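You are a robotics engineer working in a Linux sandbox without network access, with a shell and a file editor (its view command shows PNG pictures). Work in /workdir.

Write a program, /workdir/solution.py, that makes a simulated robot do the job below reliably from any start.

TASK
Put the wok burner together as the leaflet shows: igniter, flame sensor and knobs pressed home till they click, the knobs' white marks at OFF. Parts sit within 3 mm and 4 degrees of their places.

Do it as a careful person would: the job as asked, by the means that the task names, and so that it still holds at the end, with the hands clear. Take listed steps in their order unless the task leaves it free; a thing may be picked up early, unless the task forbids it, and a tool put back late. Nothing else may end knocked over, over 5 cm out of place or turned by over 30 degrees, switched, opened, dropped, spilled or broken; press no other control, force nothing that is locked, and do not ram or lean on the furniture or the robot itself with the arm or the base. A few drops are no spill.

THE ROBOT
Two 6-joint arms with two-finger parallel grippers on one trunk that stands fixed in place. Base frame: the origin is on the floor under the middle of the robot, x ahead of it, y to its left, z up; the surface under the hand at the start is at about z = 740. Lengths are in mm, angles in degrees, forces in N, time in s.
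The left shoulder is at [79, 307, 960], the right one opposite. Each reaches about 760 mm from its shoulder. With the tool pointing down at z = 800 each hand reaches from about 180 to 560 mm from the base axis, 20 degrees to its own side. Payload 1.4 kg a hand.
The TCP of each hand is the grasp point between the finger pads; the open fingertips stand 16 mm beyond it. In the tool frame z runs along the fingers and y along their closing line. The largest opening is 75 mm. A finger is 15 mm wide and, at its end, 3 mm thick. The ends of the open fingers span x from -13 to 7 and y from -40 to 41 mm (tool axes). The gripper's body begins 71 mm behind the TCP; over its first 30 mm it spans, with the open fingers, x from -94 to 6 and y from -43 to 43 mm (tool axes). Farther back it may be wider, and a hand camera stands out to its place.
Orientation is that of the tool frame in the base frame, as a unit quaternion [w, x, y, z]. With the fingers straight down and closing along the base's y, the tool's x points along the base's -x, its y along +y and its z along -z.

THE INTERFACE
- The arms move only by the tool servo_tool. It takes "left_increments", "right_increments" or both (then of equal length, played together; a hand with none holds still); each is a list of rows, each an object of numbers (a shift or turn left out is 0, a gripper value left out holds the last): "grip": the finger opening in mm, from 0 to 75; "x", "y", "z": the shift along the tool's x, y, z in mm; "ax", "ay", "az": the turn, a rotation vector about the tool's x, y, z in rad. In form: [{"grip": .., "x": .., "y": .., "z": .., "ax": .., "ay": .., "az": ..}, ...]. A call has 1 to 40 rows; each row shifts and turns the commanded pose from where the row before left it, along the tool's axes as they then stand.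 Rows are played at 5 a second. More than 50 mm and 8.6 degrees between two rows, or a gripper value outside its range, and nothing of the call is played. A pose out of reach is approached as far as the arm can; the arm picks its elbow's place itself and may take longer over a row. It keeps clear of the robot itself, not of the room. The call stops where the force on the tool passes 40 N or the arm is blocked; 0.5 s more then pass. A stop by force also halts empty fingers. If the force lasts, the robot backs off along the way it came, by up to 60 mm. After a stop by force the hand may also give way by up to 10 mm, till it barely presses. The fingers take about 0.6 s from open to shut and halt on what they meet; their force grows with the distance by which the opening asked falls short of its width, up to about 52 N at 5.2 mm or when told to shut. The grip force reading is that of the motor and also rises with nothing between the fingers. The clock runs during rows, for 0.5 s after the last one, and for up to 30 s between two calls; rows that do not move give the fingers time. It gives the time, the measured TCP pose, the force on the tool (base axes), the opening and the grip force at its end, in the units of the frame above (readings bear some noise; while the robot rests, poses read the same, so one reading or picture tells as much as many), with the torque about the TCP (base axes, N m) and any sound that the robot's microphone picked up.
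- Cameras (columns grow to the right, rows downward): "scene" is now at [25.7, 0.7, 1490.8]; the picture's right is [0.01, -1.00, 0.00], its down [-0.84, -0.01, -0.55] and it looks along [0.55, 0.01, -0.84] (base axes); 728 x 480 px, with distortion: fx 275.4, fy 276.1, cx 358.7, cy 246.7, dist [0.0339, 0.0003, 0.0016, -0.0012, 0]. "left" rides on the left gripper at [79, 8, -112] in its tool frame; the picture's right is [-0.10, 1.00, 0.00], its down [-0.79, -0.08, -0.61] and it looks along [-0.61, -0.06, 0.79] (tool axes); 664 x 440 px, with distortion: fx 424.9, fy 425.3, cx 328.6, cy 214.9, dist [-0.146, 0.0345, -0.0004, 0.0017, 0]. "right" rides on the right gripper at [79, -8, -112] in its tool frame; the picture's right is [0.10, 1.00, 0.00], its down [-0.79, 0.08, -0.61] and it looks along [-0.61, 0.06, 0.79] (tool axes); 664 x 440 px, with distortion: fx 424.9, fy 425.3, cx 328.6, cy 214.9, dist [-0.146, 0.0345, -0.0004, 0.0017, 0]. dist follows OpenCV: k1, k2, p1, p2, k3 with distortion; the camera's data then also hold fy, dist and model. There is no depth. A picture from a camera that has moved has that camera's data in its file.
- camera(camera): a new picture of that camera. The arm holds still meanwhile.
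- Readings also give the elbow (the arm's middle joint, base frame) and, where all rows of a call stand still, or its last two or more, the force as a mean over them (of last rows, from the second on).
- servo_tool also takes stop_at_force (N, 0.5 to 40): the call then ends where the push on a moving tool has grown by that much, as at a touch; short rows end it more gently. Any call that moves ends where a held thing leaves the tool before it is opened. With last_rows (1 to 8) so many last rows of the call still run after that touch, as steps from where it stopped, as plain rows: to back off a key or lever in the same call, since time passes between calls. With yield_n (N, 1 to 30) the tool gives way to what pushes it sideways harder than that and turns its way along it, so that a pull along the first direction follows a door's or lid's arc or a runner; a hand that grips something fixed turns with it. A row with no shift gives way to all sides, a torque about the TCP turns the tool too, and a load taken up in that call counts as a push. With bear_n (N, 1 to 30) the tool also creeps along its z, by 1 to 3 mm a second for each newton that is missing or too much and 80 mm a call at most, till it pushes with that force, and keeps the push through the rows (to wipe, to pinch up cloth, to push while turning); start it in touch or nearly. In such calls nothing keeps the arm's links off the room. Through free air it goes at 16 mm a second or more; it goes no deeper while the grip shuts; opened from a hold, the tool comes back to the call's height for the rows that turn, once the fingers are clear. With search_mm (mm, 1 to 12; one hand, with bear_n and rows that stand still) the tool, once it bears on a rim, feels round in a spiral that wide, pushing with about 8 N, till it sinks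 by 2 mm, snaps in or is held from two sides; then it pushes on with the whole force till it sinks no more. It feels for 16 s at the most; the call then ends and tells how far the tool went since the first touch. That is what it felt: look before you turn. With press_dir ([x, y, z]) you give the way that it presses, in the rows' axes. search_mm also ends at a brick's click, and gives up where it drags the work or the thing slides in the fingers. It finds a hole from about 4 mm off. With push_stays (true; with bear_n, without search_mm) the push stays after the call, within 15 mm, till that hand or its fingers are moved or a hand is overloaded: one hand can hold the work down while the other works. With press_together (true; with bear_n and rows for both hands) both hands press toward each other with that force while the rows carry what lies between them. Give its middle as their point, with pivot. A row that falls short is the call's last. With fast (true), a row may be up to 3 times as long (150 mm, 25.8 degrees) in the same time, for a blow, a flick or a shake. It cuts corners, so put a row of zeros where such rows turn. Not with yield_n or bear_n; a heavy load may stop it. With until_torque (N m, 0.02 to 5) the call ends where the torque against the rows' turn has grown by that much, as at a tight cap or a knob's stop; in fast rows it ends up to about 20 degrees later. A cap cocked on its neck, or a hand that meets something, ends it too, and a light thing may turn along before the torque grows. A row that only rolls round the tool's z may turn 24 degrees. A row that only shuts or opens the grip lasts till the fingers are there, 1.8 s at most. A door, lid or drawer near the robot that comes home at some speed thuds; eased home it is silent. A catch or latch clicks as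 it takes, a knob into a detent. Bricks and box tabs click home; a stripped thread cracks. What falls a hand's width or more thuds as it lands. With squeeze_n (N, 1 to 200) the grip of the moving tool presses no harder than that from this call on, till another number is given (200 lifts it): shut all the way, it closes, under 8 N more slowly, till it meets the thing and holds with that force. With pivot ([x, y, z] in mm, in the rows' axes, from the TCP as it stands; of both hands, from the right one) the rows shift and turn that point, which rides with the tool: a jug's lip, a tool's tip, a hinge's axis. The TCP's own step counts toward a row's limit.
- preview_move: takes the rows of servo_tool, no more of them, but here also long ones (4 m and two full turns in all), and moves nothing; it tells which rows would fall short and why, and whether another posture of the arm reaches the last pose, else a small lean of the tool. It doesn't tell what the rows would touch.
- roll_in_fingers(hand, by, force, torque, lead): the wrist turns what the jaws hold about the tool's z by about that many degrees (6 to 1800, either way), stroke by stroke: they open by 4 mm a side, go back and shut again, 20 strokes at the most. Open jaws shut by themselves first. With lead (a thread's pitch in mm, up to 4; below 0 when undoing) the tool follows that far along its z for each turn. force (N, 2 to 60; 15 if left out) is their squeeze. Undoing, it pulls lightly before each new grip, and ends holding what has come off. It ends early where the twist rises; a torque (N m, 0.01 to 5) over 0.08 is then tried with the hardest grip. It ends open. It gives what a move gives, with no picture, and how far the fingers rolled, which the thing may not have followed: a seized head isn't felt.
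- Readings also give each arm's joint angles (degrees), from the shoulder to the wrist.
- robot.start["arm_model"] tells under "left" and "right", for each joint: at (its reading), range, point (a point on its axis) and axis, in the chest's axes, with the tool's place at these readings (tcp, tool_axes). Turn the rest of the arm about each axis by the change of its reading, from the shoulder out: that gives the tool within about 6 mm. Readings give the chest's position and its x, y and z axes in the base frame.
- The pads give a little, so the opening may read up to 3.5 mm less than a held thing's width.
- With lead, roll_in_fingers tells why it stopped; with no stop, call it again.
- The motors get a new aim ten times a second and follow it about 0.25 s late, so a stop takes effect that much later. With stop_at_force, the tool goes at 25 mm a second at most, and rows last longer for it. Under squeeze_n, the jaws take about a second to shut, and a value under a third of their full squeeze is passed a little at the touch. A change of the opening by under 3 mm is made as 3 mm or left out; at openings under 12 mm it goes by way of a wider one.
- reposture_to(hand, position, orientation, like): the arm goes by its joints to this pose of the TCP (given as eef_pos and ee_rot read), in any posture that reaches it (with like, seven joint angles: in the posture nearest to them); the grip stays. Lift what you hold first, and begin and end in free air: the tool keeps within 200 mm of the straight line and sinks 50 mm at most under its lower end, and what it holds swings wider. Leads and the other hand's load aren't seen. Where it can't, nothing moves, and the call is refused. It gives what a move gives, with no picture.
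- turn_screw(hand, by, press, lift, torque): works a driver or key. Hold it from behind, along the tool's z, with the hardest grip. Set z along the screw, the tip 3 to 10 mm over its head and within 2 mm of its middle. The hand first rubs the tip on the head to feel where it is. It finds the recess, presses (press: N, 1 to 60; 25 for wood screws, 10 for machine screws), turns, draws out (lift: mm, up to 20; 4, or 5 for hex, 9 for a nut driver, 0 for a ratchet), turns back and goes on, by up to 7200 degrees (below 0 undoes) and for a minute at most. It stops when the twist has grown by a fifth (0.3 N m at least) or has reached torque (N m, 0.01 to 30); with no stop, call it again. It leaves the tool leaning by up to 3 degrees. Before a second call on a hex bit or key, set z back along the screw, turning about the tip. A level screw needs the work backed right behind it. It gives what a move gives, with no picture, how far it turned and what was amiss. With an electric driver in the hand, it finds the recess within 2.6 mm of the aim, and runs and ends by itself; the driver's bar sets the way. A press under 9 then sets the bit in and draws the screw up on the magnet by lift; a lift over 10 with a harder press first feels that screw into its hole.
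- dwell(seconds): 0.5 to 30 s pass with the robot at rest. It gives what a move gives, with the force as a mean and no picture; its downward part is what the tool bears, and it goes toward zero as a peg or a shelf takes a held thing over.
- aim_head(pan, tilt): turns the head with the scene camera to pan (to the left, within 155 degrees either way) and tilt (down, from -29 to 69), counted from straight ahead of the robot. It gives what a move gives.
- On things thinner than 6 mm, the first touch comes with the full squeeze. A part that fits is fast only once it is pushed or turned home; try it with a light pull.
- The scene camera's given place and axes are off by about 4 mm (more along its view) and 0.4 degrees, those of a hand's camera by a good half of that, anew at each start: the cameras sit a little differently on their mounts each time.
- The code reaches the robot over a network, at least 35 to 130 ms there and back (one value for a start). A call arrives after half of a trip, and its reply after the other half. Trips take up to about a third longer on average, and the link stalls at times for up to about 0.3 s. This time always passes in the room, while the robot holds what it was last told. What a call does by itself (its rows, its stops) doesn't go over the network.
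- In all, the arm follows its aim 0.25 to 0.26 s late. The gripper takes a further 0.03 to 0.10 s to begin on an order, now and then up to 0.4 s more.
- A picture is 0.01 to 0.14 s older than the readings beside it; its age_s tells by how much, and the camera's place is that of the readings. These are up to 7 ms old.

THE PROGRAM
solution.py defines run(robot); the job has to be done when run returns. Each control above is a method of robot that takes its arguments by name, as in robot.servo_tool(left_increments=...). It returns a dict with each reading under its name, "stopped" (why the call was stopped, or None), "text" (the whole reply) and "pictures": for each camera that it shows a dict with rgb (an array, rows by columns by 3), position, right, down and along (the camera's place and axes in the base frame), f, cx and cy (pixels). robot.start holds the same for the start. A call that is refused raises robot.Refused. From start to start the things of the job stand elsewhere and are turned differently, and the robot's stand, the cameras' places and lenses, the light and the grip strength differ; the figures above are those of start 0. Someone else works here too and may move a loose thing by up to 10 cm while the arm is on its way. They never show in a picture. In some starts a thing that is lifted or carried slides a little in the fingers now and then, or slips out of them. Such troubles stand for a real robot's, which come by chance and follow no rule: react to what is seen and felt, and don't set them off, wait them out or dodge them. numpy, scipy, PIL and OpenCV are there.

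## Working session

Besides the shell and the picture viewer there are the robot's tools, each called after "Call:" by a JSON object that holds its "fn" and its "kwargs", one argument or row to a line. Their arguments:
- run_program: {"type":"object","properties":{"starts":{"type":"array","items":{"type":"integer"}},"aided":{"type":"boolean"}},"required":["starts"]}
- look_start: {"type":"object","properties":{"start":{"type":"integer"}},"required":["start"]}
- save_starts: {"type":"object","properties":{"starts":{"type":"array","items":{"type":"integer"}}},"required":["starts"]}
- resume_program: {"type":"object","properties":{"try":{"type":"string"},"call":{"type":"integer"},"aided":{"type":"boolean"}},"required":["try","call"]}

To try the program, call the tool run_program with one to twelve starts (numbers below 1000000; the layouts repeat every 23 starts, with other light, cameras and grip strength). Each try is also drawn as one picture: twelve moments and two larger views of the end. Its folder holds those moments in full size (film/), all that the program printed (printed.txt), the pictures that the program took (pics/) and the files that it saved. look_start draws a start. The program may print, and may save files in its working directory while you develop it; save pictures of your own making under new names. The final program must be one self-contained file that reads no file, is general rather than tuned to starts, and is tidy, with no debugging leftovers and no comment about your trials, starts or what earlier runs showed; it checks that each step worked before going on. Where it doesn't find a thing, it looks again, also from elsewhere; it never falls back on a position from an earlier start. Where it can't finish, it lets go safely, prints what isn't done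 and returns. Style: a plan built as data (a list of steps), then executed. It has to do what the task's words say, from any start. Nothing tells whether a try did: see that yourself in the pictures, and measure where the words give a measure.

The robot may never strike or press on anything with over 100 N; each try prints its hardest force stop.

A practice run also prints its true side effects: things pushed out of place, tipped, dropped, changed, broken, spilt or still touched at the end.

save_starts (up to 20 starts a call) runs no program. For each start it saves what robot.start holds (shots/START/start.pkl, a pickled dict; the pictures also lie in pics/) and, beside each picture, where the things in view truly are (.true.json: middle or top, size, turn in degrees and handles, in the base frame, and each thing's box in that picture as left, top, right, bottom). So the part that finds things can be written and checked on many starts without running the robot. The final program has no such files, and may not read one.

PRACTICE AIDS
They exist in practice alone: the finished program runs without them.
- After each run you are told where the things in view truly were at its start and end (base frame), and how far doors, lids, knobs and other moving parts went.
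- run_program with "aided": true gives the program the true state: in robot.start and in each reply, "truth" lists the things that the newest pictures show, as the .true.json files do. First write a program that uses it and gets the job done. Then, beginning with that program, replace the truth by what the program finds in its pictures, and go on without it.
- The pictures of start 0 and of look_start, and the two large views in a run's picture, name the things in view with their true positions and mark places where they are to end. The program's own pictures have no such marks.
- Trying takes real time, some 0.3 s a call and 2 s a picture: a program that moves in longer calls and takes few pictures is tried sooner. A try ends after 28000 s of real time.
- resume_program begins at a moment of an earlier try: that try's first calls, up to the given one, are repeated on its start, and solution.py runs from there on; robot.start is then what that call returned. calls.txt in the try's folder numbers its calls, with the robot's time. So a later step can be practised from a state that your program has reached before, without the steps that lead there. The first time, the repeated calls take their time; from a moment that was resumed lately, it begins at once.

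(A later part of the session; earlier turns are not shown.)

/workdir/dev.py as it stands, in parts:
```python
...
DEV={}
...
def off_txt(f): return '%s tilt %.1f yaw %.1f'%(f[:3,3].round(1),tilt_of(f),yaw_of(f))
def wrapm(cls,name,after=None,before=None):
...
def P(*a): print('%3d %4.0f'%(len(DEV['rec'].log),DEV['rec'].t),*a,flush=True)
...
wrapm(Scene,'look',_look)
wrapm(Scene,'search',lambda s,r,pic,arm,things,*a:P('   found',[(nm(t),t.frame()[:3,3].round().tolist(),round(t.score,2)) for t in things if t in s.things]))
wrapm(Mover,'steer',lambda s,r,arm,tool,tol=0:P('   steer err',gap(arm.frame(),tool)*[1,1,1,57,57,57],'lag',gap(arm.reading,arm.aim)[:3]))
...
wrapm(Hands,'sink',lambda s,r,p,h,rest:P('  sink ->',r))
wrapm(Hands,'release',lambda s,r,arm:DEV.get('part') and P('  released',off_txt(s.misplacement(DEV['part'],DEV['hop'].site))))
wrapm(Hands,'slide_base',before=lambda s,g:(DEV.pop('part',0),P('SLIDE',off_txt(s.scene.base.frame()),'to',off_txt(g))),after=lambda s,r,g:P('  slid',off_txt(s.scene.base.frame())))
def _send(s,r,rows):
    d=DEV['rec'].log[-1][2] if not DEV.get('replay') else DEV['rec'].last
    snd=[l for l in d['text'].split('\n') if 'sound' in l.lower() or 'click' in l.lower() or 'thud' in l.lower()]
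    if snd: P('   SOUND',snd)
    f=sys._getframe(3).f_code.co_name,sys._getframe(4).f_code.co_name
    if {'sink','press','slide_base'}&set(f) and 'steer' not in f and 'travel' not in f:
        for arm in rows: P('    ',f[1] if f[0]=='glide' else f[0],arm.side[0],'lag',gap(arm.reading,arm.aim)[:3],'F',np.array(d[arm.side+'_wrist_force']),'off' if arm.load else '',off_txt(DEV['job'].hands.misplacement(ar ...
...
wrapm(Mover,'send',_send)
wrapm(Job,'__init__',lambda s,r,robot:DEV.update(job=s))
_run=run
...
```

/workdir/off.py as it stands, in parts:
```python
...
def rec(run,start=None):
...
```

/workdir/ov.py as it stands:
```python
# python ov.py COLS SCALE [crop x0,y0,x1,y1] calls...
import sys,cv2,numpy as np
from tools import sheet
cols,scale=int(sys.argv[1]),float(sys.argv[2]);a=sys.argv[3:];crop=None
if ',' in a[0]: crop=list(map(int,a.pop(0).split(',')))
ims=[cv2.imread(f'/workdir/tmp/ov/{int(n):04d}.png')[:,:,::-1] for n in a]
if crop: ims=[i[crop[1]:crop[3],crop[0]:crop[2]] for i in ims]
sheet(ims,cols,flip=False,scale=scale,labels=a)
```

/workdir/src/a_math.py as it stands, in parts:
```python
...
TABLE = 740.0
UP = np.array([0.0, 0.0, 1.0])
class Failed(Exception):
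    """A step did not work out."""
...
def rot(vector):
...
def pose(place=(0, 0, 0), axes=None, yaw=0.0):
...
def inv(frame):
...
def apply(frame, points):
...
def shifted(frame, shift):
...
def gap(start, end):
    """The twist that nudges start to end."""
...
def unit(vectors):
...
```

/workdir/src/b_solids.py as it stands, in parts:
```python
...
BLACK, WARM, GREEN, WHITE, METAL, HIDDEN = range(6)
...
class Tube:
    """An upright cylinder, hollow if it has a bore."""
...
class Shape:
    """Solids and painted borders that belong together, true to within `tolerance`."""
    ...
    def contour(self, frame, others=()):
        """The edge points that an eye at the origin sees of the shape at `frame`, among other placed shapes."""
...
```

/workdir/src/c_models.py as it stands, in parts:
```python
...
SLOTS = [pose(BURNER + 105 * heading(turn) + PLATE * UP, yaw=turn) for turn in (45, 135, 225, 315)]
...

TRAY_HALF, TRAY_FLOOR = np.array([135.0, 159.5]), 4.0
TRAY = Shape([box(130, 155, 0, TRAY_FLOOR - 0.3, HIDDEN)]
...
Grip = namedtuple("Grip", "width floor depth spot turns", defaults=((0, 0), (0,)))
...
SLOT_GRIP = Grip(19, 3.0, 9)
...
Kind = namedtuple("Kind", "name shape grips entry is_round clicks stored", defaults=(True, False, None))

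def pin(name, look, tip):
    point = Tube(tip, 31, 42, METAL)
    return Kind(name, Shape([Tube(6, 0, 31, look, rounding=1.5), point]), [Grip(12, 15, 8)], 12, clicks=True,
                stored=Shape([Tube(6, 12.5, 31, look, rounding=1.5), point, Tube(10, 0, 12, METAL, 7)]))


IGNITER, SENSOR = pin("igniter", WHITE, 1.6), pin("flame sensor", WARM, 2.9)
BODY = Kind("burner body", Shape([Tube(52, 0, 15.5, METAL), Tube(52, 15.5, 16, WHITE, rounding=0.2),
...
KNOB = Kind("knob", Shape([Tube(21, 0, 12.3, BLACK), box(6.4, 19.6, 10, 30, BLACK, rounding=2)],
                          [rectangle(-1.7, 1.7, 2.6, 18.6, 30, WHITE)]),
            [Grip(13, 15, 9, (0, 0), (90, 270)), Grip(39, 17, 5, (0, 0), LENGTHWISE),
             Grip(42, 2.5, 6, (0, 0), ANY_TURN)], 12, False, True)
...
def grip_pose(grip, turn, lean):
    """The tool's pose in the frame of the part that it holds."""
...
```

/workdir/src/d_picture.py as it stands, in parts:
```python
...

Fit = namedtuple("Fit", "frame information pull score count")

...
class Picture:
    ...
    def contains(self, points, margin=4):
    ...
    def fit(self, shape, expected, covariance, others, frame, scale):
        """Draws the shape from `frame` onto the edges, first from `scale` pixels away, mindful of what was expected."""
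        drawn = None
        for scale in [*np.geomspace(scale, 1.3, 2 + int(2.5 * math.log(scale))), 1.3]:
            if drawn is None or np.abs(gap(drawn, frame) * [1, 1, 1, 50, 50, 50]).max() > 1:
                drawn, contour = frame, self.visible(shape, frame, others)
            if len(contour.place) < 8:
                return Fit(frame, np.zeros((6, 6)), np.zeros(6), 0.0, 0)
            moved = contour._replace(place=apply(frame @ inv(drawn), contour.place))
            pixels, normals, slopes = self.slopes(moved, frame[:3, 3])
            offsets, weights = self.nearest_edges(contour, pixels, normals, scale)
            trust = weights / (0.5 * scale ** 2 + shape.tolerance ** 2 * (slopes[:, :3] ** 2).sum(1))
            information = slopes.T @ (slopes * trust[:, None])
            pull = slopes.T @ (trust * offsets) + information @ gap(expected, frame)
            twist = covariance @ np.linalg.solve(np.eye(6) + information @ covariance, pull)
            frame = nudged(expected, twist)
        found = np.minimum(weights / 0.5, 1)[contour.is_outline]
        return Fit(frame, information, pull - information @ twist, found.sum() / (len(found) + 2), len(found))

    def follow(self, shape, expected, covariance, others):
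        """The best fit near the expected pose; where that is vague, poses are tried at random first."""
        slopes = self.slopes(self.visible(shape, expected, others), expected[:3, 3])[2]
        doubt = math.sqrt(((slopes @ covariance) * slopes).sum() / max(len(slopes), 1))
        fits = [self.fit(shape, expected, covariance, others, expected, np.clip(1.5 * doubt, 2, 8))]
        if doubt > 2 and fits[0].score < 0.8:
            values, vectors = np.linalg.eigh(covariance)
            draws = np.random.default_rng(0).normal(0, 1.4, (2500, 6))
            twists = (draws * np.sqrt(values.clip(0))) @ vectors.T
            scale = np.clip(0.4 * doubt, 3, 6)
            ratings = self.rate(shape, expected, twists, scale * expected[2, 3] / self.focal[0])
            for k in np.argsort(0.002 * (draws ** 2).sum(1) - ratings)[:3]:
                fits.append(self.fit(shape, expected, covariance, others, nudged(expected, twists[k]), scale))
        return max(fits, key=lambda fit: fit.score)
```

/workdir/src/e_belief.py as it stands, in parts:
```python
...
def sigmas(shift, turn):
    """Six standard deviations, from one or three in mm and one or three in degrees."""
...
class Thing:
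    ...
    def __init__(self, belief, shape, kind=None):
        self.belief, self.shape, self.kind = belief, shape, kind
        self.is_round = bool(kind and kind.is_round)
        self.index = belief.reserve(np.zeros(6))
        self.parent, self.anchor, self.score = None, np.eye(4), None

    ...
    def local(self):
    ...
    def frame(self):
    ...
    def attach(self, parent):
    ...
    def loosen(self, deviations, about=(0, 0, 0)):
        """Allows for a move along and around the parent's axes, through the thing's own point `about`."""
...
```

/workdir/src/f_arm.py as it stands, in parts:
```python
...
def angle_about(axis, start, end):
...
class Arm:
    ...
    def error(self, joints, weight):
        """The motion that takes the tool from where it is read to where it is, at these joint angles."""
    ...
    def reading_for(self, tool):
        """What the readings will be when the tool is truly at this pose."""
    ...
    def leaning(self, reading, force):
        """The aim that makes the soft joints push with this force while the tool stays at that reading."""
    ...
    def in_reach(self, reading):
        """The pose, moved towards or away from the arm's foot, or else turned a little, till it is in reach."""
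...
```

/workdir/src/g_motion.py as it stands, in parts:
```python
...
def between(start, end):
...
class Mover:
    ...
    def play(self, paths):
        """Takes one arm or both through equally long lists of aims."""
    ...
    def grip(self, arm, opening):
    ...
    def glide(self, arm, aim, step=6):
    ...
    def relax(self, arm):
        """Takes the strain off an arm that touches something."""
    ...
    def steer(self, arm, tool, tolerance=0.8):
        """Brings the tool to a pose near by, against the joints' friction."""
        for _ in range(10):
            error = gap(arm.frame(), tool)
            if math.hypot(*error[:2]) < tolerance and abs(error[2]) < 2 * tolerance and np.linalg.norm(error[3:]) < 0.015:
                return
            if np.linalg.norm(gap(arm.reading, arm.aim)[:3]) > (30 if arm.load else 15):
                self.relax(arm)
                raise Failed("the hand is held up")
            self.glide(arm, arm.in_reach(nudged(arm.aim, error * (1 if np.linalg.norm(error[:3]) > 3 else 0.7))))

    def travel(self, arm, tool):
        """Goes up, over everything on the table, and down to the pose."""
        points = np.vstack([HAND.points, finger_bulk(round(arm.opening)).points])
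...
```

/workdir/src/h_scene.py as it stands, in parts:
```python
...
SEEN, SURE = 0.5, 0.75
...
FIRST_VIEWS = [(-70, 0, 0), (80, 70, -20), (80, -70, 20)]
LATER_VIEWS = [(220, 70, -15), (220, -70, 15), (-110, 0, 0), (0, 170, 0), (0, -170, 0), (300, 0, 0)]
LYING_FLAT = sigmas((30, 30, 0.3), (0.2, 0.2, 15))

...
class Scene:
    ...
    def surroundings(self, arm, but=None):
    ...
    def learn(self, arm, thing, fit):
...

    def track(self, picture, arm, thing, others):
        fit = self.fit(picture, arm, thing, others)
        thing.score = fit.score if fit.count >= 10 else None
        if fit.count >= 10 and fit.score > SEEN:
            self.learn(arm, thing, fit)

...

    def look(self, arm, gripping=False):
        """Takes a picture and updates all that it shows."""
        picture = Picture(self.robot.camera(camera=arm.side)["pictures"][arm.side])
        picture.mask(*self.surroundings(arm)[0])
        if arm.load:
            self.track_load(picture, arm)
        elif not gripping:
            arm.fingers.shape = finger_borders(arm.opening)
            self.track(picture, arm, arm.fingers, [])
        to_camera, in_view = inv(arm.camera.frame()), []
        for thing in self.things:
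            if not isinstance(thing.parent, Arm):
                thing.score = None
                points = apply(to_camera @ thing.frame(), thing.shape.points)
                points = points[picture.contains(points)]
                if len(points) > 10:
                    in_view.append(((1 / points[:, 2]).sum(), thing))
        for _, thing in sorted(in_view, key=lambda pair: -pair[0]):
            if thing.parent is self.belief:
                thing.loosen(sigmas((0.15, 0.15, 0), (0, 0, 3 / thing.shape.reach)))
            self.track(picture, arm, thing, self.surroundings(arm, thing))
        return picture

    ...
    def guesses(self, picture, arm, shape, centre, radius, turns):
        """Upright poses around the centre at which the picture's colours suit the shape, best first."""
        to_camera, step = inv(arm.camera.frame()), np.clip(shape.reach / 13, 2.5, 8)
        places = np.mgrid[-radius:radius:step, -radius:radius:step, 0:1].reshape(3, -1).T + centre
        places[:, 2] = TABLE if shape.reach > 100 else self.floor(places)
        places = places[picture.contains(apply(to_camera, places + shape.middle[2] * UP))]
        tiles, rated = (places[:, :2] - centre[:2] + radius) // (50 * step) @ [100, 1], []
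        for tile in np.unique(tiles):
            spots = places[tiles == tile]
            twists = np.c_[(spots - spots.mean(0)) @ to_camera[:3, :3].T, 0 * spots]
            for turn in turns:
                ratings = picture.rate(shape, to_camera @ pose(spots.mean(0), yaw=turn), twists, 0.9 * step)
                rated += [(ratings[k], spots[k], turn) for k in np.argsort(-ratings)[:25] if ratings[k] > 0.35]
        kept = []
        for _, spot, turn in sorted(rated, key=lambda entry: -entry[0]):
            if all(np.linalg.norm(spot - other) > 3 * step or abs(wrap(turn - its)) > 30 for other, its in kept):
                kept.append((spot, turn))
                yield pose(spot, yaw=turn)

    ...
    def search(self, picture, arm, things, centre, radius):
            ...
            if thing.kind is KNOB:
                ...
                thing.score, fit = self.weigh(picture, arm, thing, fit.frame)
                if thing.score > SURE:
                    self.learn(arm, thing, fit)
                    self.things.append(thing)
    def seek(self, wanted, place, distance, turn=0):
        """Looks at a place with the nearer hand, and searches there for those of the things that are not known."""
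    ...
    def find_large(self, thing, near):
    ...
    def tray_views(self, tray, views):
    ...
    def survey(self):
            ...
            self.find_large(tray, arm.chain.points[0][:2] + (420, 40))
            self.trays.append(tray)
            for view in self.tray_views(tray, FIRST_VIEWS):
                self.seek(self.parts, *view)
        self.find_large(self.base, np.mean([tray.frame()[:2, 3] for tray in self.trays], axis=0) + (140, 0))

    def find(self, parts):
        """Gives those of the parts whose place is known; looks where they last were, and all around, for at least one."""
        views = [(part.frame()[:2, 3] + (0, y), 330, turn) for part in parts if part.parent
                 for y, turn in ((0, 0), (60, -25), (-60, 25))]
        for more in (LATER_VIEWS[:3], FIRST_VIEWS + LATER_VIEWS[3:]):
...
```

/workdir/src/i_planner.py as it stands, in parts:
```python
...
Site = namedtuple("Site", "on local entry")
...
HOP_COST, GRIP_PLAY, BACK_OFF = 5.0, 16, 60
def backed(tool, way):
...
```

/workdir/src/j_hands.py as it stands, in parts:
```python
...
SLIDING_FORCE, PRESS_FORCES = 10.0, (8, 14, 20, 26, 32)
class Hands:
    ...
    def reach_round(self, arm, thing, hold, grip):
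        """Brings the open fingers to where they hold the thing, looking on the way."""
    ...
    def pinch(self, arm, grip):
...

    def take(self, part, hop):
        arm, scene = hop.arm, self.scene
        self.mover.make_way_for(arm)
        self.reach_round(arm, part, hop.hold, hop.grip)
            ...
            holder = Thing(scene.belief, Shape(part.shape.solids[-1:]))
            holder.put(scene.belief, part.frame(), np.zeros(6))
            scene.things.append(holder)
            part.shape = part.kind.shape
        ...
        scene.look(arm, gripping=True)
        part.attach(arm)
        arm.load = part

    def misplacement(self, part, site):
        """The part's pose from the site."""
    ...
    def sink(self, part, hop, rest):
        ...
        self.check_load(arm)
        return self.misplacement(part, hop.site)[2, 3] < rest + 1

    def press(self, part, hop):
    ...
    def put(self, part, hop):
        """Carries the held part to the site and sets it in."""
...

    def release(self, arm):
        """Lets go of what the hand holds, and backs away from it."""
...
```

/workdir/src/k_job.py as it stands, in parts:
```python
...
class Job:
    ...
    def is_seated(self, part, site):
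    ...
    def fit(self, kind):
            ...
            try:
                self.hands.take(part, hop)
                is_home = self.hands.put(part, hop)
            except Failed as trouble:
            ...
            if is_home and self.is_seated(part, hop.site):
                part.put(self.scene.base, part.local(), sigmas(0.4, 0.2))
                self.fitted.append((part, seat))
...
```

View /workdir/tmp/a.png

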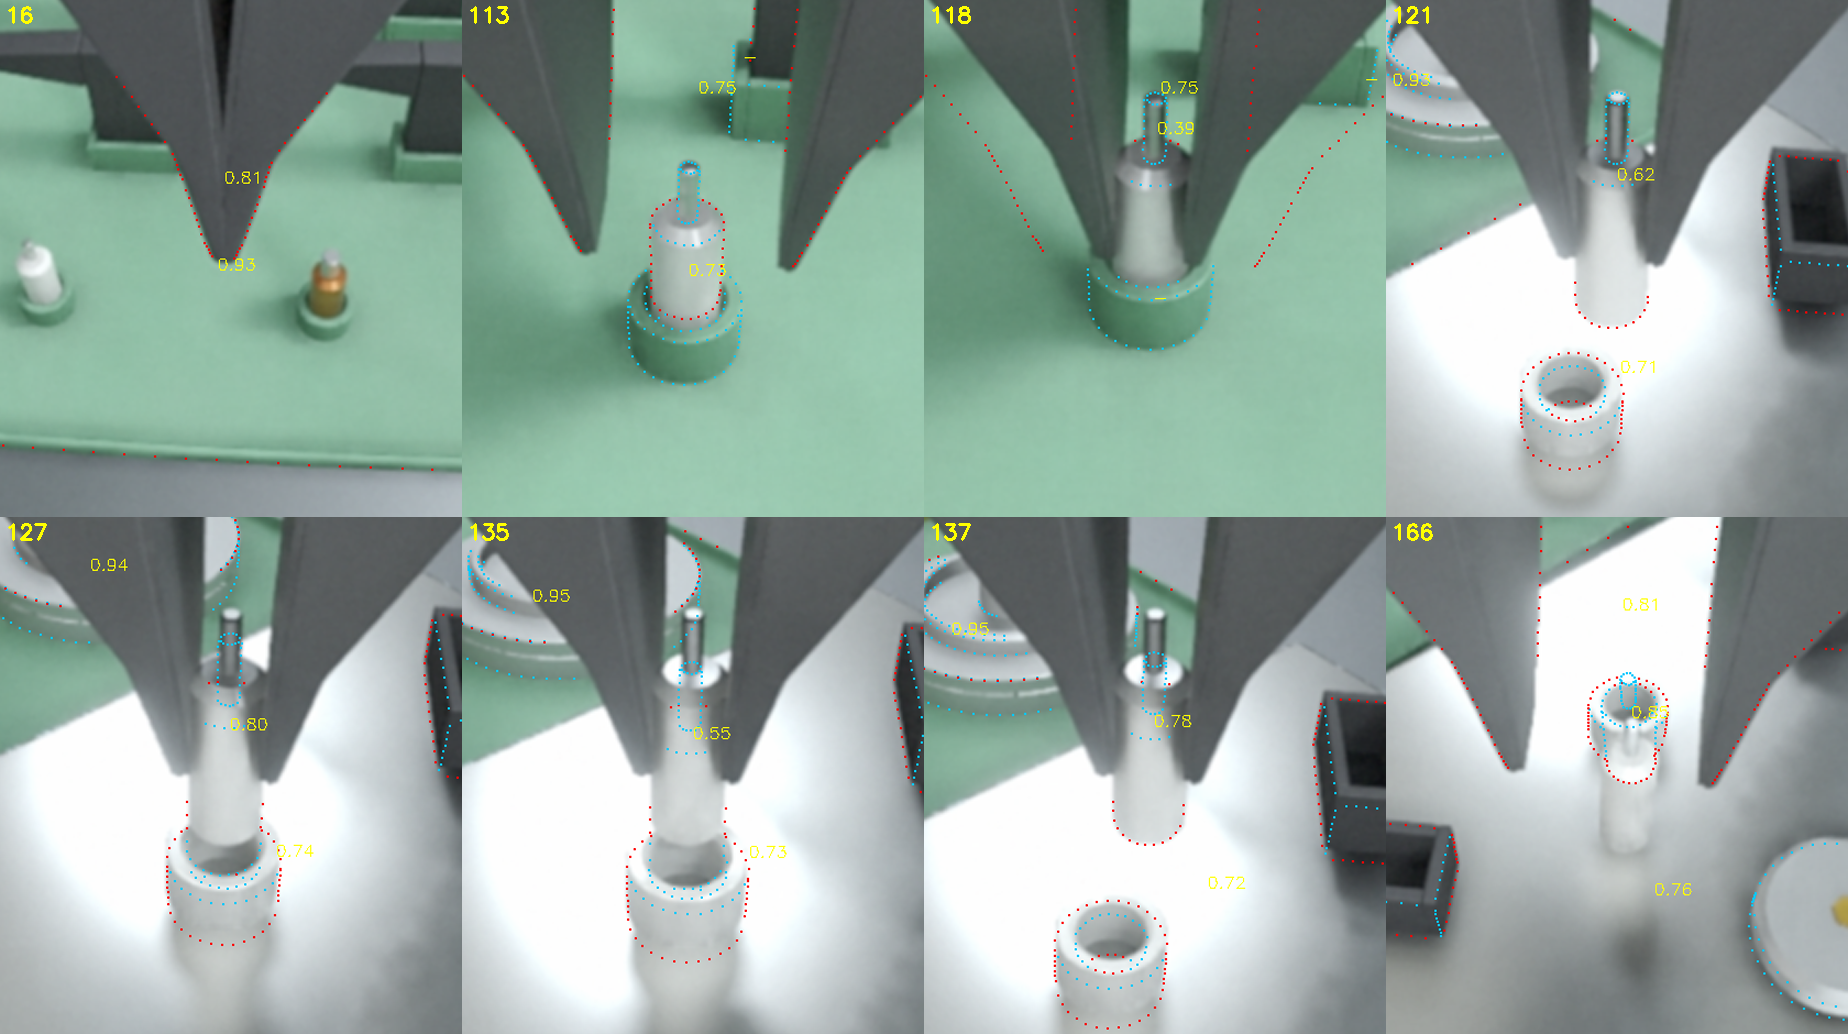

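```bash
cd /workdir && python - <<'E'
def edit(p,*pairs):
    s=open(p).read()
    for a,b in pairs:
        if isinstance(a,tuple):
            i=s.index(a[0]);j=s.index(a[1],i) if a[1] else len(s);s=s[:i]+b+s[j:]
        else:
            assert s.count(a)==1,(p,a,s.count(a));s=s.replace(a,b)
    open(p,'w').write(s)
import inspect
open('ed.py','w').write('''def edit(p,*pairs):
    p='/workdir/'+p;s=open(p).read()
    for a,b in pairs:
        if isinstance(a,tuple):
            i=s.index(a[0]);j=s.index(a[1],i) if a[1] else len(s);s=s[:i]+b+s[j:]
        else:
            assert s.count(a)==1,(p,a,s.count(a));s=s.replace(a,b)
    open(p,'w').write(s)
''')
edit('src/c_models.py',(('def pin(','IGNITER, SENSOR ='),'''def pin(name, look, tip):
    top = [Tube(4, 29, 31, METAL, rounding=0.3), Tube(tip, 31, 42, METAL)]
    return Kind(name, Shape([Tube(6, 0, 29, look), *top]), [Grip(12, 16, 8)], 12, clicks=True,
                stored=Shape([Tube(6, 11, 29, look), *top, Tube(10, 0, 12, METAL, 7)]))


'''))
edit('src/d_picture.py',('"frame information pull score count"','"frame information pull score count evidence"'),
 ("np.zeros(6), 0.0, 0)","np.zeros(6), 0.0, 0, 0.0)"),
 ('''        found = np.minimum(weights / 0.5, 1)[contour.is_outline]
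        return Fit(frame, information, pull - information @ twist, found.sum() / (len(found) + 2), len(found))''',
 '''        found, count = np.minimum(weights / 0.5, 1), contour.is_outline.sum()
        return Fit(frame, information, pull - information @ twist, found[contour.is_outline].sum() / (count + 2), count,
                   found.sum())'''),
 ("key=lambda fit: fit.score)","key=lambda fit: fit.evidence)"))
edit('src/h_scene.py',(('    def track(self','    def look(self'),'''    def track(self, picture, arm, thing, others, least=SEEN):
        fit = self.fit(picture, arm, thing, others)
        thing.score = fit.score if fit.count >= 10 else None
        if fit.count >= 10 and fit.score > least:
            self.learn(arm, thing, fit)

    def track_load(self, picture, arm):
        """A held part counts as fast in the fingers unless the picture is clearly against that."""
        part, others = arm.load, self.surroundings(arm, arm.load)
        about = inv(part.local())[:3, 3]
        part.loosen(sigmas((0.15, 0.1, 0.15), 0.4), about)
        fit, covariance = self.fit(picture, arm, part, others), self.belief.covariance.copy()
        part.loosen(SLIDING, about)
        slid = self.fit(picture, arm, part, others)
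        if slid.evidence > 1.2 * fit.evidence + 5:
            fit = slid
        else:
            self.belief.covariance = covariance
        part.score = fit.score
        self.learn(arm, part, fit)

'''),
 ("self.track(picture, arm, arm.fingers, [])","self.track(picture, arm, arm.fingers, [], SURE)"),
 ("LYING_FLAT = sigmas","SLIDING = sigmas((2, 0.3, 3), (2, 6, 2))\nLYING_FLAT = sigmas"),
 ('''        places = places[picture.contains(apply(to_camera, places + shape.middle[2] * UP))]
''','''        on_table = places[:, 0] > min([tray.frame()[0, 3] - TRAY_TO_EDGE for tray in self.trays], default=0)
        places = places[on_table & picture.contains(apply(to_camera, places + shape.middle[2] * UP))]
'''),
 ('''                if thing.score > SURE:
''','''                is_astray = thing.kind not in (None, KNOB) and not thing.was_seen and thing.anchor[2, 3] == TABLE
                if thing.score > SURE + 0.1 * is_astray:
                    thing.was_seen = True
'''),
 ("for part in parts if part.parent\n","for part in parts if part.was_seen\n"),
 ('''            self.trays.append(tray)
            for view in self.tray_views(tray, FIRST_VIEWS):
                self.seek(self.parts, *view)
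        self.find_large(self.base, np.mean([tray.frame()[:2, 3] for tray in self.trays], axis=0) + (140, 0))
''','''            self.trays.append(tray)
        self.find_large(self.base, np.mean([tray.frame()[:2, 3] for tray in self.trays], axis=0) + (140, -1))
        for tray in self.trays[::-1]:
            for view in self.tray_views(tray, FIRST_VIEWS):
                self.seek(self.parts, *view)
'''))
edit('src/c_models.py',("TRAY_HALF, TRAY_FLOOR = np.array([135.0, 159.5]), 4.0","TRAY_HALF, TRAY_FLOOR, TRAY_TO_EDGE = np.array([135.0, 159.5]), 4.0, 205.0"))
edit('src/e_belief.py',("self.parent, self.anchor, self.score = None, np.eye(4), None","self.parent, self.anchor, self.score, self.was_seen = None, np.eye(4), None, False"))
edit('src/g_motion.py',('''if np.linalg.norm(error[:3]) > 3 else 0.7))))
''','''if np.linalg.norm(error[:3]) > 3 else 0.7))))
        if np.linalg.norm(gap(arm.frame(), tool)[:3]) > 6:
            raise Failed("the hand does not get there")
'''))
edit('src/j_hands.py',
 ("            holder.put(scene.belief, part.frame(), np.zeros(6))\n","            holder.put(part, np.eye(4), np.zeros(6))\n            holder.attach(scene.belief)\n"),
 ('''    def take(self, part, hop):
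''','''    def take(self, part, hop):
        """Grips the part; gives the hop that would put it back."""
'''),
 ('''        part.attach(arm)
        arm.load = part
''','''        carrier = min([scene.base, *scene.trays], key=lambda thing: np.linalg.norm(gap(thing.frame(), part.frame())[:3]))
        origin = Site(carrier, self.misplacement(part, Site(carrier, np.eye(4), 0)), part.kind.entry)
        part.attach(arm)
        arm.load = part
        return hop._replace(site=origin, spin=np.eye(4), is_last=False)
'''),
 ('''        return self.misplacement(part, hop.site)[2, 3] < rest + 1
''','''        off = self.misplacement(part, hop.site)[:3, 3]
        return off[2] < rest + 1 and math.hypot(*off[:2]) < 4
'''),
 (('    def release(self',None),'''    def release(self, arm, grip):
        """Lets go of what the hand holds, and backs away from it."""
        self.mover.relax(arm)
        part, arm.load = arm.load, None
        if part:
            part.attach(self.scene.base)
            part.loosen(sigmas(1.0, (1.5, 1.5, 1.5 * (not part.is_round))))
        self.mover.grip(arm, grip.width + GRIP_PLAY)
        self.mover.glide(arm, arm.in_reach(backed(arm.reading, 20)), 6)
        self.mover.glide(arm, arm.in_reach(backed(arm.aim, BACK_OFF - 20)), 15)
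        self.scene.look(arm)

    def drag_base(self, goal):
        """Slides the base, held in both hands, with a pull that is matched to its friction on the way."""
        base, arms = self.scene.base, self.mover.arms
        start = base.frame()
        holds, way = [inv(start) @ arm.frame() for arm in arms], gap(start, goal)[:3]
        course, forces = between(start, shifted(goal, 8 * unit(way))), [SLIDING_FORCE * unit(way) for _ in arms]
        for share in np.linspace(0, 1, 3 + int(np.linalg.norm(way) / 45))[1:]:
            tools = [course(share) @ hold for hold in holds]
            aims = [arm.leaning(arm.reading_for(tool), force) for arm, tool, force in zip(arms, tools, forces)]
            self.mover.play({arm: [between(arm.aim, arm.in_reach(aim))(k / 12) for k in range(1, 13)]
                             for arm, aim in zip(arms, aims)})
            forces = [(force + 0.15 * gap(arm.frame(), tool)[:3] * [1, 1, 0]).clip(-20, 20)
                      for arm, tool, force in zip(arms, tools, forces)]
        self.mover.play({arm: [between(arm.aim, arm.reading)(k / 8) for k in range(1, 9)] for arm in arms})
        felt, held = np.array([arm.frame()[:3, 3] for arm in arms]), np.array([hold[:3, 3] for hold in holds])
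        turn = rot(UP * angle_about(UP, held[1] - held[0], felt[1] - felt[0]))
        place = felt.mean(0) - turn @ held.mean(0)
        base.put(self.scene.belief, pose((*place[:2], TABLE), turn), sigmas((5, 5, 0.3), (0.2, 0.2, 2)))
        for arm in arms:
            self.scene.look(arm, gripping=True)

    def slide_base(self, goal):
        """Takes the base by its two near slots, one in each hand, and slides it to the goal."""
        base, arms = self.scene.base, self.mover.arms
        slots = sorted(sorted(SLOTS, key=lambda slot: (goal @ slot)[0, 3])[:2], key=lambda slot: -(goal @ slot)[1, 3])
        for arm, slot in zip(arms, slots):
            self.reach_round(arm, base, slot @ grip_pose(SLOT_GRIP, 180, 45), SLOT_GRIP)
            self.pinch(arm, SLOT_GRIP)
        for _ in range(2):
            if np.linalg.norm(gap(base.frame(), goal)[:3]) > 10:
                self.drag_base(goal)
        for arm in arms:
            self.mover.grip(arm, SLOT_GRIP.width + GRIP_PLAY)
        for arm in arms:
            self.release(arm, SLOT_GRIP)

    def carry(self, part, hop):
        """Makes one hop; tells whether the part went home. A part that can't go there is put back."""
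        is_home = False
        try:
            back = self.take(part, hop)
            try:
                is_home = self.put(part, hop)
            except Failed as trouble:
                print(f"{part.kind.name}: {trouble}; it goes back")
                self.put(part, back)
        except Failed as trouble:
            print(f"{part.kind.name}: {trouble}")
        self.release(hop.arm, hop.grip)
        return is_home


'''))
edit('src/k_job.py',(('            try:\n                self.hands.take','                part.put(self.scene.base'),'''            if self.hands.carry(part, hop) and self.is_seated(part, hop.site):
'''))
edit('dev.py',("lambda s,r,arm:DEV.get('part')","lambda s,r,arm,g:DEV.get('part')"),("{'sink','press','slide_base'}","{'sink','press'}"),("round(t.score,2))","round(float(t.score),2))"),
("wrapm(Job,'__init__'","wrapm(Hands,'drag_base',lambda s,r,g:P('  dragged',off_txt(s.scene.base.frame())))\nwrapm(Job,'__init__'"))
E
bash mk.sh
```

```text
(no output)
```

Call:
{"fn": "run_program", "kwargs": {
  "starts": [1],
  "aided": true
}}

```text
start 1: the program ran to its end; ended at 385 s after 219 calls; force stops 0; side effects: none; picture: runs/015_start1/film.png
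truly, at the start (base frame, mm): wok burner base middle [605.0, -4.0, 783.0], turned -93.0 degrees; burner body middle [535.0, 261.0, 762.0], turned -90.0 degrees; outer crown middle [375.0, 260.0, 752.0], turned -90.0 degrees; outer cap ring middle [454.0, 383.0, 750.0], turned -90.0 degrees; inner crown middle [564.0, 396.0, 758.0], turned -90.0 degrees; inner cap middle [339.0, 395.0, 751.0], turned -90.0 degrees; pan support middle [410.0, -248.0, 777.0], turned -90.0 degrees; pan support middle [410.0, -368.0, 777.0], turned -90.0 degrees; pan support middle [485.0, -248.0, 777.0], turned -90.0 degrees; pan support middle [485.0, -368.0, 777.0], turned -90.0 degrees; igniter pin middle [340.0, -245.0, 765.0], turned -90.0 degrees; flame sensor middle [340.0, -345.0, 765.0], turned -90.0 degrees; gas knob middle [561.0, -288.0, 759.0], turned -119.0 degrees; gas knob middle [648.0, -298.0, 755.0], turned -134.0 degrees; burner parts tray middle [445.0, -305.0, 750.0], turned -90.0 degrees; burner parts tray middle [449.0, 315.0, 745.0], turned -90.0 degrees
truly, at the end (base frame, mm): wok burner base middle [395.0, 5.0, 783.0], turned -92.0 degrees; burner body middle [535.0, 261.0, 762.0], turned -90.0 degrees; outer crown middle [375.0, 260.0, 752.0], turned -90.0 degrees; pan support middle [410.0, -248.0, 777.0], turned -90.0 degrees; pan support middle [410.0, -368.0, 777.0], turned -90.0 degrees; pan support middle [485.0, -248.0, 777.0], turned -90.0 degrees; pan support middle [485.0, -368.0, 777.0], turned -90.0 degrees; igniter pin middle [428.0, 76.0, 831.0], turned -131.0 degrees; flame sensor middle [340.0, -345.0, 765.0], turned -90.0 degrees; gas knob middle [561.0, -288.0, 759.0], turned -119.0 degrees; gas knob middle [648.0, -298.0, 755.0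], turned -134.0 degrees; burner parts tray middle [449.0, 315.0, 745.0], turned -90.0 degrees; burner parts tray middle [445.0, -305.0, 750.0], turned -90.0 degrees
4    look l f0.86 base0.70 flaor0.84 igner0.57
183  337    steer err [-0.2  0.3  1.4  0.1  0.2  0.2] lag [-2.  -0.6 -1.6]
185  338    look l f0.86 base0.68 flaor0.84
185  338   held: opening 10.6 vs plan [ 0.1 -0.4  1.4] tilt 0.3 yaw 0.3
186  340      press l lag [ -8.6   6.3 -23.1] F [-6.1  3.7  6.3] off [ 0.9  0.1 -0.4] tilt 1.0 yaw 45.4
187  341      press l lag [-15.4  10.9 -38.5] F [ 1.2 -1.7 14.3] off [ 1.5 -0.9 -1.1] tilt 0.8 yaw 45.4
188  343      press l lag [-23.9  14.9 -52.6] F [ 1.3 -0.1 20.8] off [ 1.  -0.5 -2.6] tilt 0.8 yaw 45.1
189  344      press l lag [-31.1  18.5 -65.7] F [ 0.3 -0.4 25. ] off [-0.2 -2.3 -4.5] tilt 0.7 yaw 45.2
190  346      press l lag [-39.2  23.4 -77. ] F [ 1.4 -0.5 29.4] off [-0.5 -3.6 -7.8] tilt 0.8 yaw 45.2
191  349   put -> False [1.9 0.1 1.1] tilt 1.2 yaw 45.1
196  354    look l f0.93 base0.74 flaor0.81 igner0.81
196  354   released [0.9 1.1 1.5] tilt 2.7 yaw 45.3
196  354 TAKE igner [427.  87. 812.] left w 12 lean 5 last [-72.  30.  70.] cost 5
199  358    look l f0.80 tray0.68 base0.77 igner0.83 panrt0.92 panrt0.77 burdy0.92
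201  363    steer err [-1.2 -1.1  1.8 -0.   0.  -0. ] lag [-0.6 -2.  -1.3]
202  363    look l f0.76 tray0.53 base0.80 igner0.66 panrt0.91 burdy0.90
206  367    steer err [ 0.7 -0.  -0.2 -0.2 -0.1 -0.1] lag [ 1.3 -1.8 -1.4]
208  368    look l f0.76 tray0.53 base0.79 panrt0.83
208  368   held: opening 10.4 vs plan [-0.1 -0.5 -0.2] tilt 0.2 yaw -0.1
209  370      press l lag [ -8.6   5.6 -23.5] F [-0.5 -0.5  8.5] off [ 0.7 -0.   0.3] tilt 1.0 yaw 30.9
210  372      press l lag [-15.7   9.4 -38.6] F [ 1.4 -0.2 14.6] off [ 0.6 -0.3 -0.7] tilt 1.0 yaw 30.5
211  373      press l lag [-23.   14.5 -53.2] F [ 1.6 -1.5 19.2] off [ 1.2 -0.9 -1.8] tilt 0.8 yaw 30.3
212  375      press l lag [-31.1  18.8 -66.8] F [-1.1  0.  23.4] off [ 0.9 -1.5 -3.4] tilt 0.8 yaw 30.2
213  376      press l lag [-38.5  22.2 -76.5] F [-1.7  0.9 27.7] off [-0.8 -3.6 -8.3] tilt 1.1 yaw 30.1
214  379   put -> False [0.4 0.5 0.9] tilt 1.3 yaw 30.0
219  385    look l f0.93 base0.72 flaor0.83 igner0.80
219  385   released [0.9 1.1 1.6] tilt 2.9 yaw 30.0
Could not fit the igniter: it does not come to sit in its place. Not done: fit the igniter, fit the flame sensor, fit the burner body, fit the outer crown, fit the outer cap ring, fit the inner crown, fit the inner cap, fit the pan support, fit the pan support, fit the pan support, fit the pan support, fit the knob, fit the knob, put the base back, clear the hands
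219  385 END []
```

```bash
cd /workdir; sed -n '22,62p' runs/015_start1/printed.txt | cut -c1-170; python - <<'E'
import sys; sys.path.insert(0,'/workdir')
from off import *
st,log=rec(15)
keys=set()
for n,k,e in log: keys|=set(e)
print(keys)
print(log[187][2]['text'][:1500])
print([t for t in log[-1][2]['truth'] if 'igniter' in t['name'] or 'base' in t['name']])
E
```

```text
 29  105    look l f0.94 base0.88 panrt0.25
 37  113    steer err [ 0.4 -0.  -0.2 -0.1 -0.3  0. ] lag [ 0.6 -1.9  3.7]
 41  121    look r f0.84 tray0.68 base0.84 outng0.76 innwn0.90
 43  125    steer err [-1.7  0.3  1.3 -0.1  0.   0.4] lag [-0.   2.   1.1]
 44  125    look r f0.90 base0.86 innwn0.78
 53  134    steer err [-0.3  0.   0.  -0.3  0.3  0.3] lag [ 1.8 -0.5  4.5]
 62  155    look l f0.94 base0.81 panrt0.91 panrt0.86 panrt0.22
 63  155    look r f0.90 base0.81
 63  155   dragged [393.5  17.8 740.3] tilt 0.3 yaw -90.0
 70  163    look l f0.93 tray0.66 base0.89 flaor0.81 panrt0.86 panrt0.00 panrt0.47 panrt0.05
 75  168    look r f0.87 tray0.81 base0.87 innap0.94 outng0.46 innwn0.86
 75  168   slid [394.3  17.7 740.3] tilt 0.4 yaw -90.1
 75  168 TAKE igner [ 349. -235.  744.] right w 12 lean 20 last [-72.  30.  70.] cost 7
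 79  180    look r f0.79 tray0.63 base0.68 igner0.88 panrt0.78 panrt0.94 panrt0.93 panrt0.96
 80  183    steer err [-0.  -0.3  0.8 -0.  -0.4 -0.1] lag [-3.2  1.3  1. ]
 81  183    look r f0.79 tray0.73 flaor0.91 igner0.63 panrt0.90
 83  186    steer err [-0.8 -0.1  0.2  0.  -0.1  0.2] lag [-3.   1.4  1.7]
 85  187    look r f0.79 tray0.60 flaor0.78
 85  187   held: opening 10.4 vs plan [-1.4 -0.1  0.3] tilt 0.2 yaw 0.1
 88  196    look r f0.79 tray0.71 base0.73 igner0.83 outwn0.96 innap0.95 outng0.97 burdy0.95 innwn0.86
 88  196    load [ 7.5  0.4 31.9] open 10.4 off [ 0.9 -0.  38. ] tilt 1.2 yaw 105.1
 91  200    steer err [ 0.8 -1.2 -0.4 -0.3  0.1 -0.3] lag [-0.7  0.4  5.9]
 92  200    look r f0.79 tray0.74 base0.71 igner0.56 outwn0.95 innap0.94 outng0.96 burdy0.95 innwn0.88
 92  200    load [ 7.5  0.3 32. ] open 10.4 off [-0.5 -0.1 20.3] tilt 0.2 yaw 104.9
 96  204    steer err [ 0.1  0.3 -0.5 -0.   0.1  0.1] lag [-2.5  2.3  3.8]
 97  207      sink r lag [-2.8 -0.2 -9.7] F [-0.7 -0.6  3.6] off [-2.3  0.3 11.7] tilt 0.5 yaw 105.1
 98  210      sink r lag [-7.1 -2.4 -8. ] F [5.6 5.  4.1] off [-1.1  1.5  2.5] tilt 0.4 yaw 104.9
 99  210    look r f0.79 tray0.79 base0.76 igner0.11 outwn0.95 innap0.94 outng0.95 burdy0.95
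 99  210    load [ 7.3  0.3 32.1] open 10.4 off [-1.   0.6  1.8] tilt 0.2 yaw 105.0
 99  210   sink -> True
100  212      press r lag [-15.8 -16.2 -34.8] F [-1.5 -2.  11.4] off [-0.5 -0.1 -0.2] tilt 0.2 yaw 105.0
101  214      press r lag [-28.6 -27.2 -56.7] F [-5.5 -5.1 15.4] off [ 1.1  0.4 -1.1] tilt 0.5 yaw 104.8
102  216      press r lag [-40.6 -40.7 -77.2] F [-1.6 -1.  21.9] off [ 0.9 -0.6 -1.7] tilt 0.5 yaw 104.9
103  218      press r lag [-52.6 -52.5 -94.2] F [-1.4 -0.5 26.2] off [ 3.4 -2.4 -4.5] tilt 1.2 yaw 104.8
104  219      press r lag [ -65.7  -65.  -106.3] F [-0.7  0.3 31.1] off [  5.7  -3.9 -10.5] tilt 2.0 yaw 104.8
105  224   put -> False [-0.2  1.2  0.7] tilt 0.4 yaw 104.8
110  229    look r f0.95 tray0.81 base0.65 igner0.40 outwn0.96 innap0.97 outng0.96 burdy0.96
110  229   released [-0.   1.9  1. ] tilt 0.3 yaw 104.7
110  229 TAKE igner [427.  88. 811.] left w 12 lean 5 last [-72.  30.  70.] cost 5
114  244    look l f0.82 tray0.62 tray0.86 base0.87 igner0.80 panrt0.94 burdy0.95
115  247    steer err [-0.8 -0.6 -0.8  0.  -0.2 -0.1] lag [-0.7 -0.9 -2.6]
{'right_grasp_force', 'left_grasp_force', 'head pan, tilt', 'taken', 'truth', 'right_wrist_force', 'left_elbow', 'left_mean force', "right joints allow a turn about the tool's z of", 'text', 'right_opening', 'left_eef_pos', 'chest position', 'left_wrist_torque', 'right_mean force', 'right_ee_rot', 'right_joint angles', 'left_joint angles', 'stopped', 'heard', 'time_s', 'right_elbow', 'left_ee_rot', 'left_opening', 'chest axes', "left joints allow a turn about the tool's z of", 'pictures', 'left_wrist_force', 'right_wrist_torque', 'right_eef_pos'}
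time_s: 342.9
left_eef_pos: [424.7, 69.6, 839.0]
left_ee_rot: [0.063, 0.393, 0.917, -0.028]
left_wrist_force: [1.3, -0.1, 20.8]
left_wrist_torque: [0.02, 0.17, 0.03]
left_opening: 10.6
left_grasp_force: 51.8
left_joint angles: [32.9, 42.8, 0.0, 77.1, 52.4, 88.1, -13.4]
left_elbow: [228.0, 191.9, 1154.0]
right_eef_pos: [275.2, -427.6, 984.7]
right_ee_rot: [0.104, 0.207, 0.973, -0.014]
right_wrist_force: [-0.1, -0.1, 0.0]
right_wrist_torque: [0.02, -0.02, -0.01]
right_opening: 27.6
right_grasp_force: 0.1
right_joint angles: [-31.0, -6.2, 0.0, 108.4, 65.9, 87.6, -6.8]
right_elbow: [53.1, -295.9, 1222.0]
left joints allow a turn about the tool's z of: [100.0, -130.0]
chest position: [-0.1, -0.3, 960.1]
chest axes: [[1.0, 0.0, 0.0003], [0.0, 1.0, 0.0001], [-0.0003, -0.0001, 1.0]]
head pan, tilt: [-0.4, 58.4]
[{'name': 'wok burner base', 'centre': [395.0, 5.0, 783.0], 'size': [260.0, 290.0, 86.0], 'yaw': -92.0, 'tilt': 0, 'foot_top_z': [740.0, 826.0]}, {'name': 'igniter pin', 'centre': [428.0, 76.0, 831.0], 'size': [12.0, 12.0, 42.0], 'yaw': -131.0, 'tilt': 0, 'foot_top_z': [810.0, 852.0]}]
```

```bash
cd /workdir && python - <<'E'
import sys; sys.path.insert(0,'/workdir')
from off import *
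st,log=rec(15)
for i,(n,k,e) in enumerate(log):
    if e.get('heard') or e.get('taken'): print(i+1,n,repr(e.get('heard')),repr(e.get('taken'))[:100],[l for l in e['text'].split('\n') if 'heard' in l or 'taken' in l]) if i>90 and i<125 or e.get('heard') else 0
    for t in e.get('truth') or []:
        if 'igniter' in t['name'] and 85<i<125: print(i+1,t['centre'],t['tilt'])
E
```

```text
87 [426.0, 74.0, 866.0] 1
88 [426.0, 74.0, 866.0] 1
89 [429.0, 76.0, 853.0] 1
90 [426.0, 73.0, 846.0] 0
91 [426.0, 75.0, 850.0] 1
92 [426.0, 75.0, 850.0] 1
93 [427.0, 75.0, 846.0] 1
94 [426.0, 74.0, 842.0] 1
95 [426.0, 74.0, 844.0] 1
96 [426.0, 75.0, 845.0] 1
97 [427.0, 76.0, 841.0] 1
98 servo_tool 'snap' None ['heard: snap']
98 [427.0, 76.0, 831.0] 0
99 [427.0, 76.0, 831.0] 0
100 [427.0, 76.0, 831.0] 0
101 [428.0, 76.0, 831.0] 0
102 [428.0, 76.0, 831.0] 0
103 [428.0, 76.0, 831.0] 0
104 [428.0, 76.0, 831.0] 0
105 [428.0, 76.0, 831.0] 0
106 [428.0, 76.0, 831.0] 0
107 [428.0, 76.0, 831.0] 0
108 [428.0, 76.0, 831.0] 0
109 [428.0, 76.0, 831.0] 0
110 [428.0, 76.0, 831.0] 0
111 [428.0, 76.0, 831.0] 0
112 [428.0, 76.0, 831.0] 0
113 [428.0, 76.0, 831.0] 0
114 [428.0, 76.0, 831.0] 0
115 [428.0, 76.0, 831.0] 0
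116 [428.0, 76.0, 831.0] 0
117 [428.0, 76.0, 831.0] 0
118 [428.0, 76.0, 831.0] 0
119 [428.0, 76.0, 831.0] 0
120 [428.0, 76.0, 831.0] 0
121 [428.0, 76.0, 831.0] 0
122 [428.0, 76.0, 831.0] 0
123 [428.0, 76.0, 831.0] 0
124 [428.0, 76.0, 831.0] 0
125 [428.0, 76.0, 831.0] 0
```

```bash
cd /workdir && grep found runs/015_start1/printed.txt | head -9 | cut -c1-260; python rp.py 15 - 24 >/dev/null; ls tmp/ov; python ov.py 3 .48 $(ls tmp/ov | tail -6 | sed 's/.png//')
```

```text
  4    8    found [('tray', [443.0, 327.0, 740.0], 0.95)]
  8   16    found [('tray', [449.0, -292.0, 740.0], 0.94)]
 10   21    found [('base', [609.0, 9.0, 740.0], 0.85)]
 12   30    found [('igner', [351.0, -240.0, 744.0], 0.87), ('flaor', [354.0, -341.0, 744.0], 0.89)]
 14   41    found [('panrt', [497.0, -260.0, 744.0], 0.97), ('panrt', [421.0, -262.0, 744.0], 0.94), ('panrt', [500.0, -381.0, 744.0], 0.93), ('panrt', [425.0, -383.0, 744.0], 0.86)]
 16   53    found []
 19   66    found [('outwn', [371.0, 265.0, 744.0], 0.98), ('outng', [446.0, 392.0, 744.0], 0.77), ('innap', [331.0, 400.0, 744.0], 0.97)]
 21   75    found [('burdy', [530.0, 272.0, 744.0], 0.96)]
 23   84    found [('innwn', [551.0, 412.0, 744.0], 0.97)]
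0004.png
0008.png
0010.png
0012.png
0014.png
0016.png
0019.png
0021.png
0023.png
```

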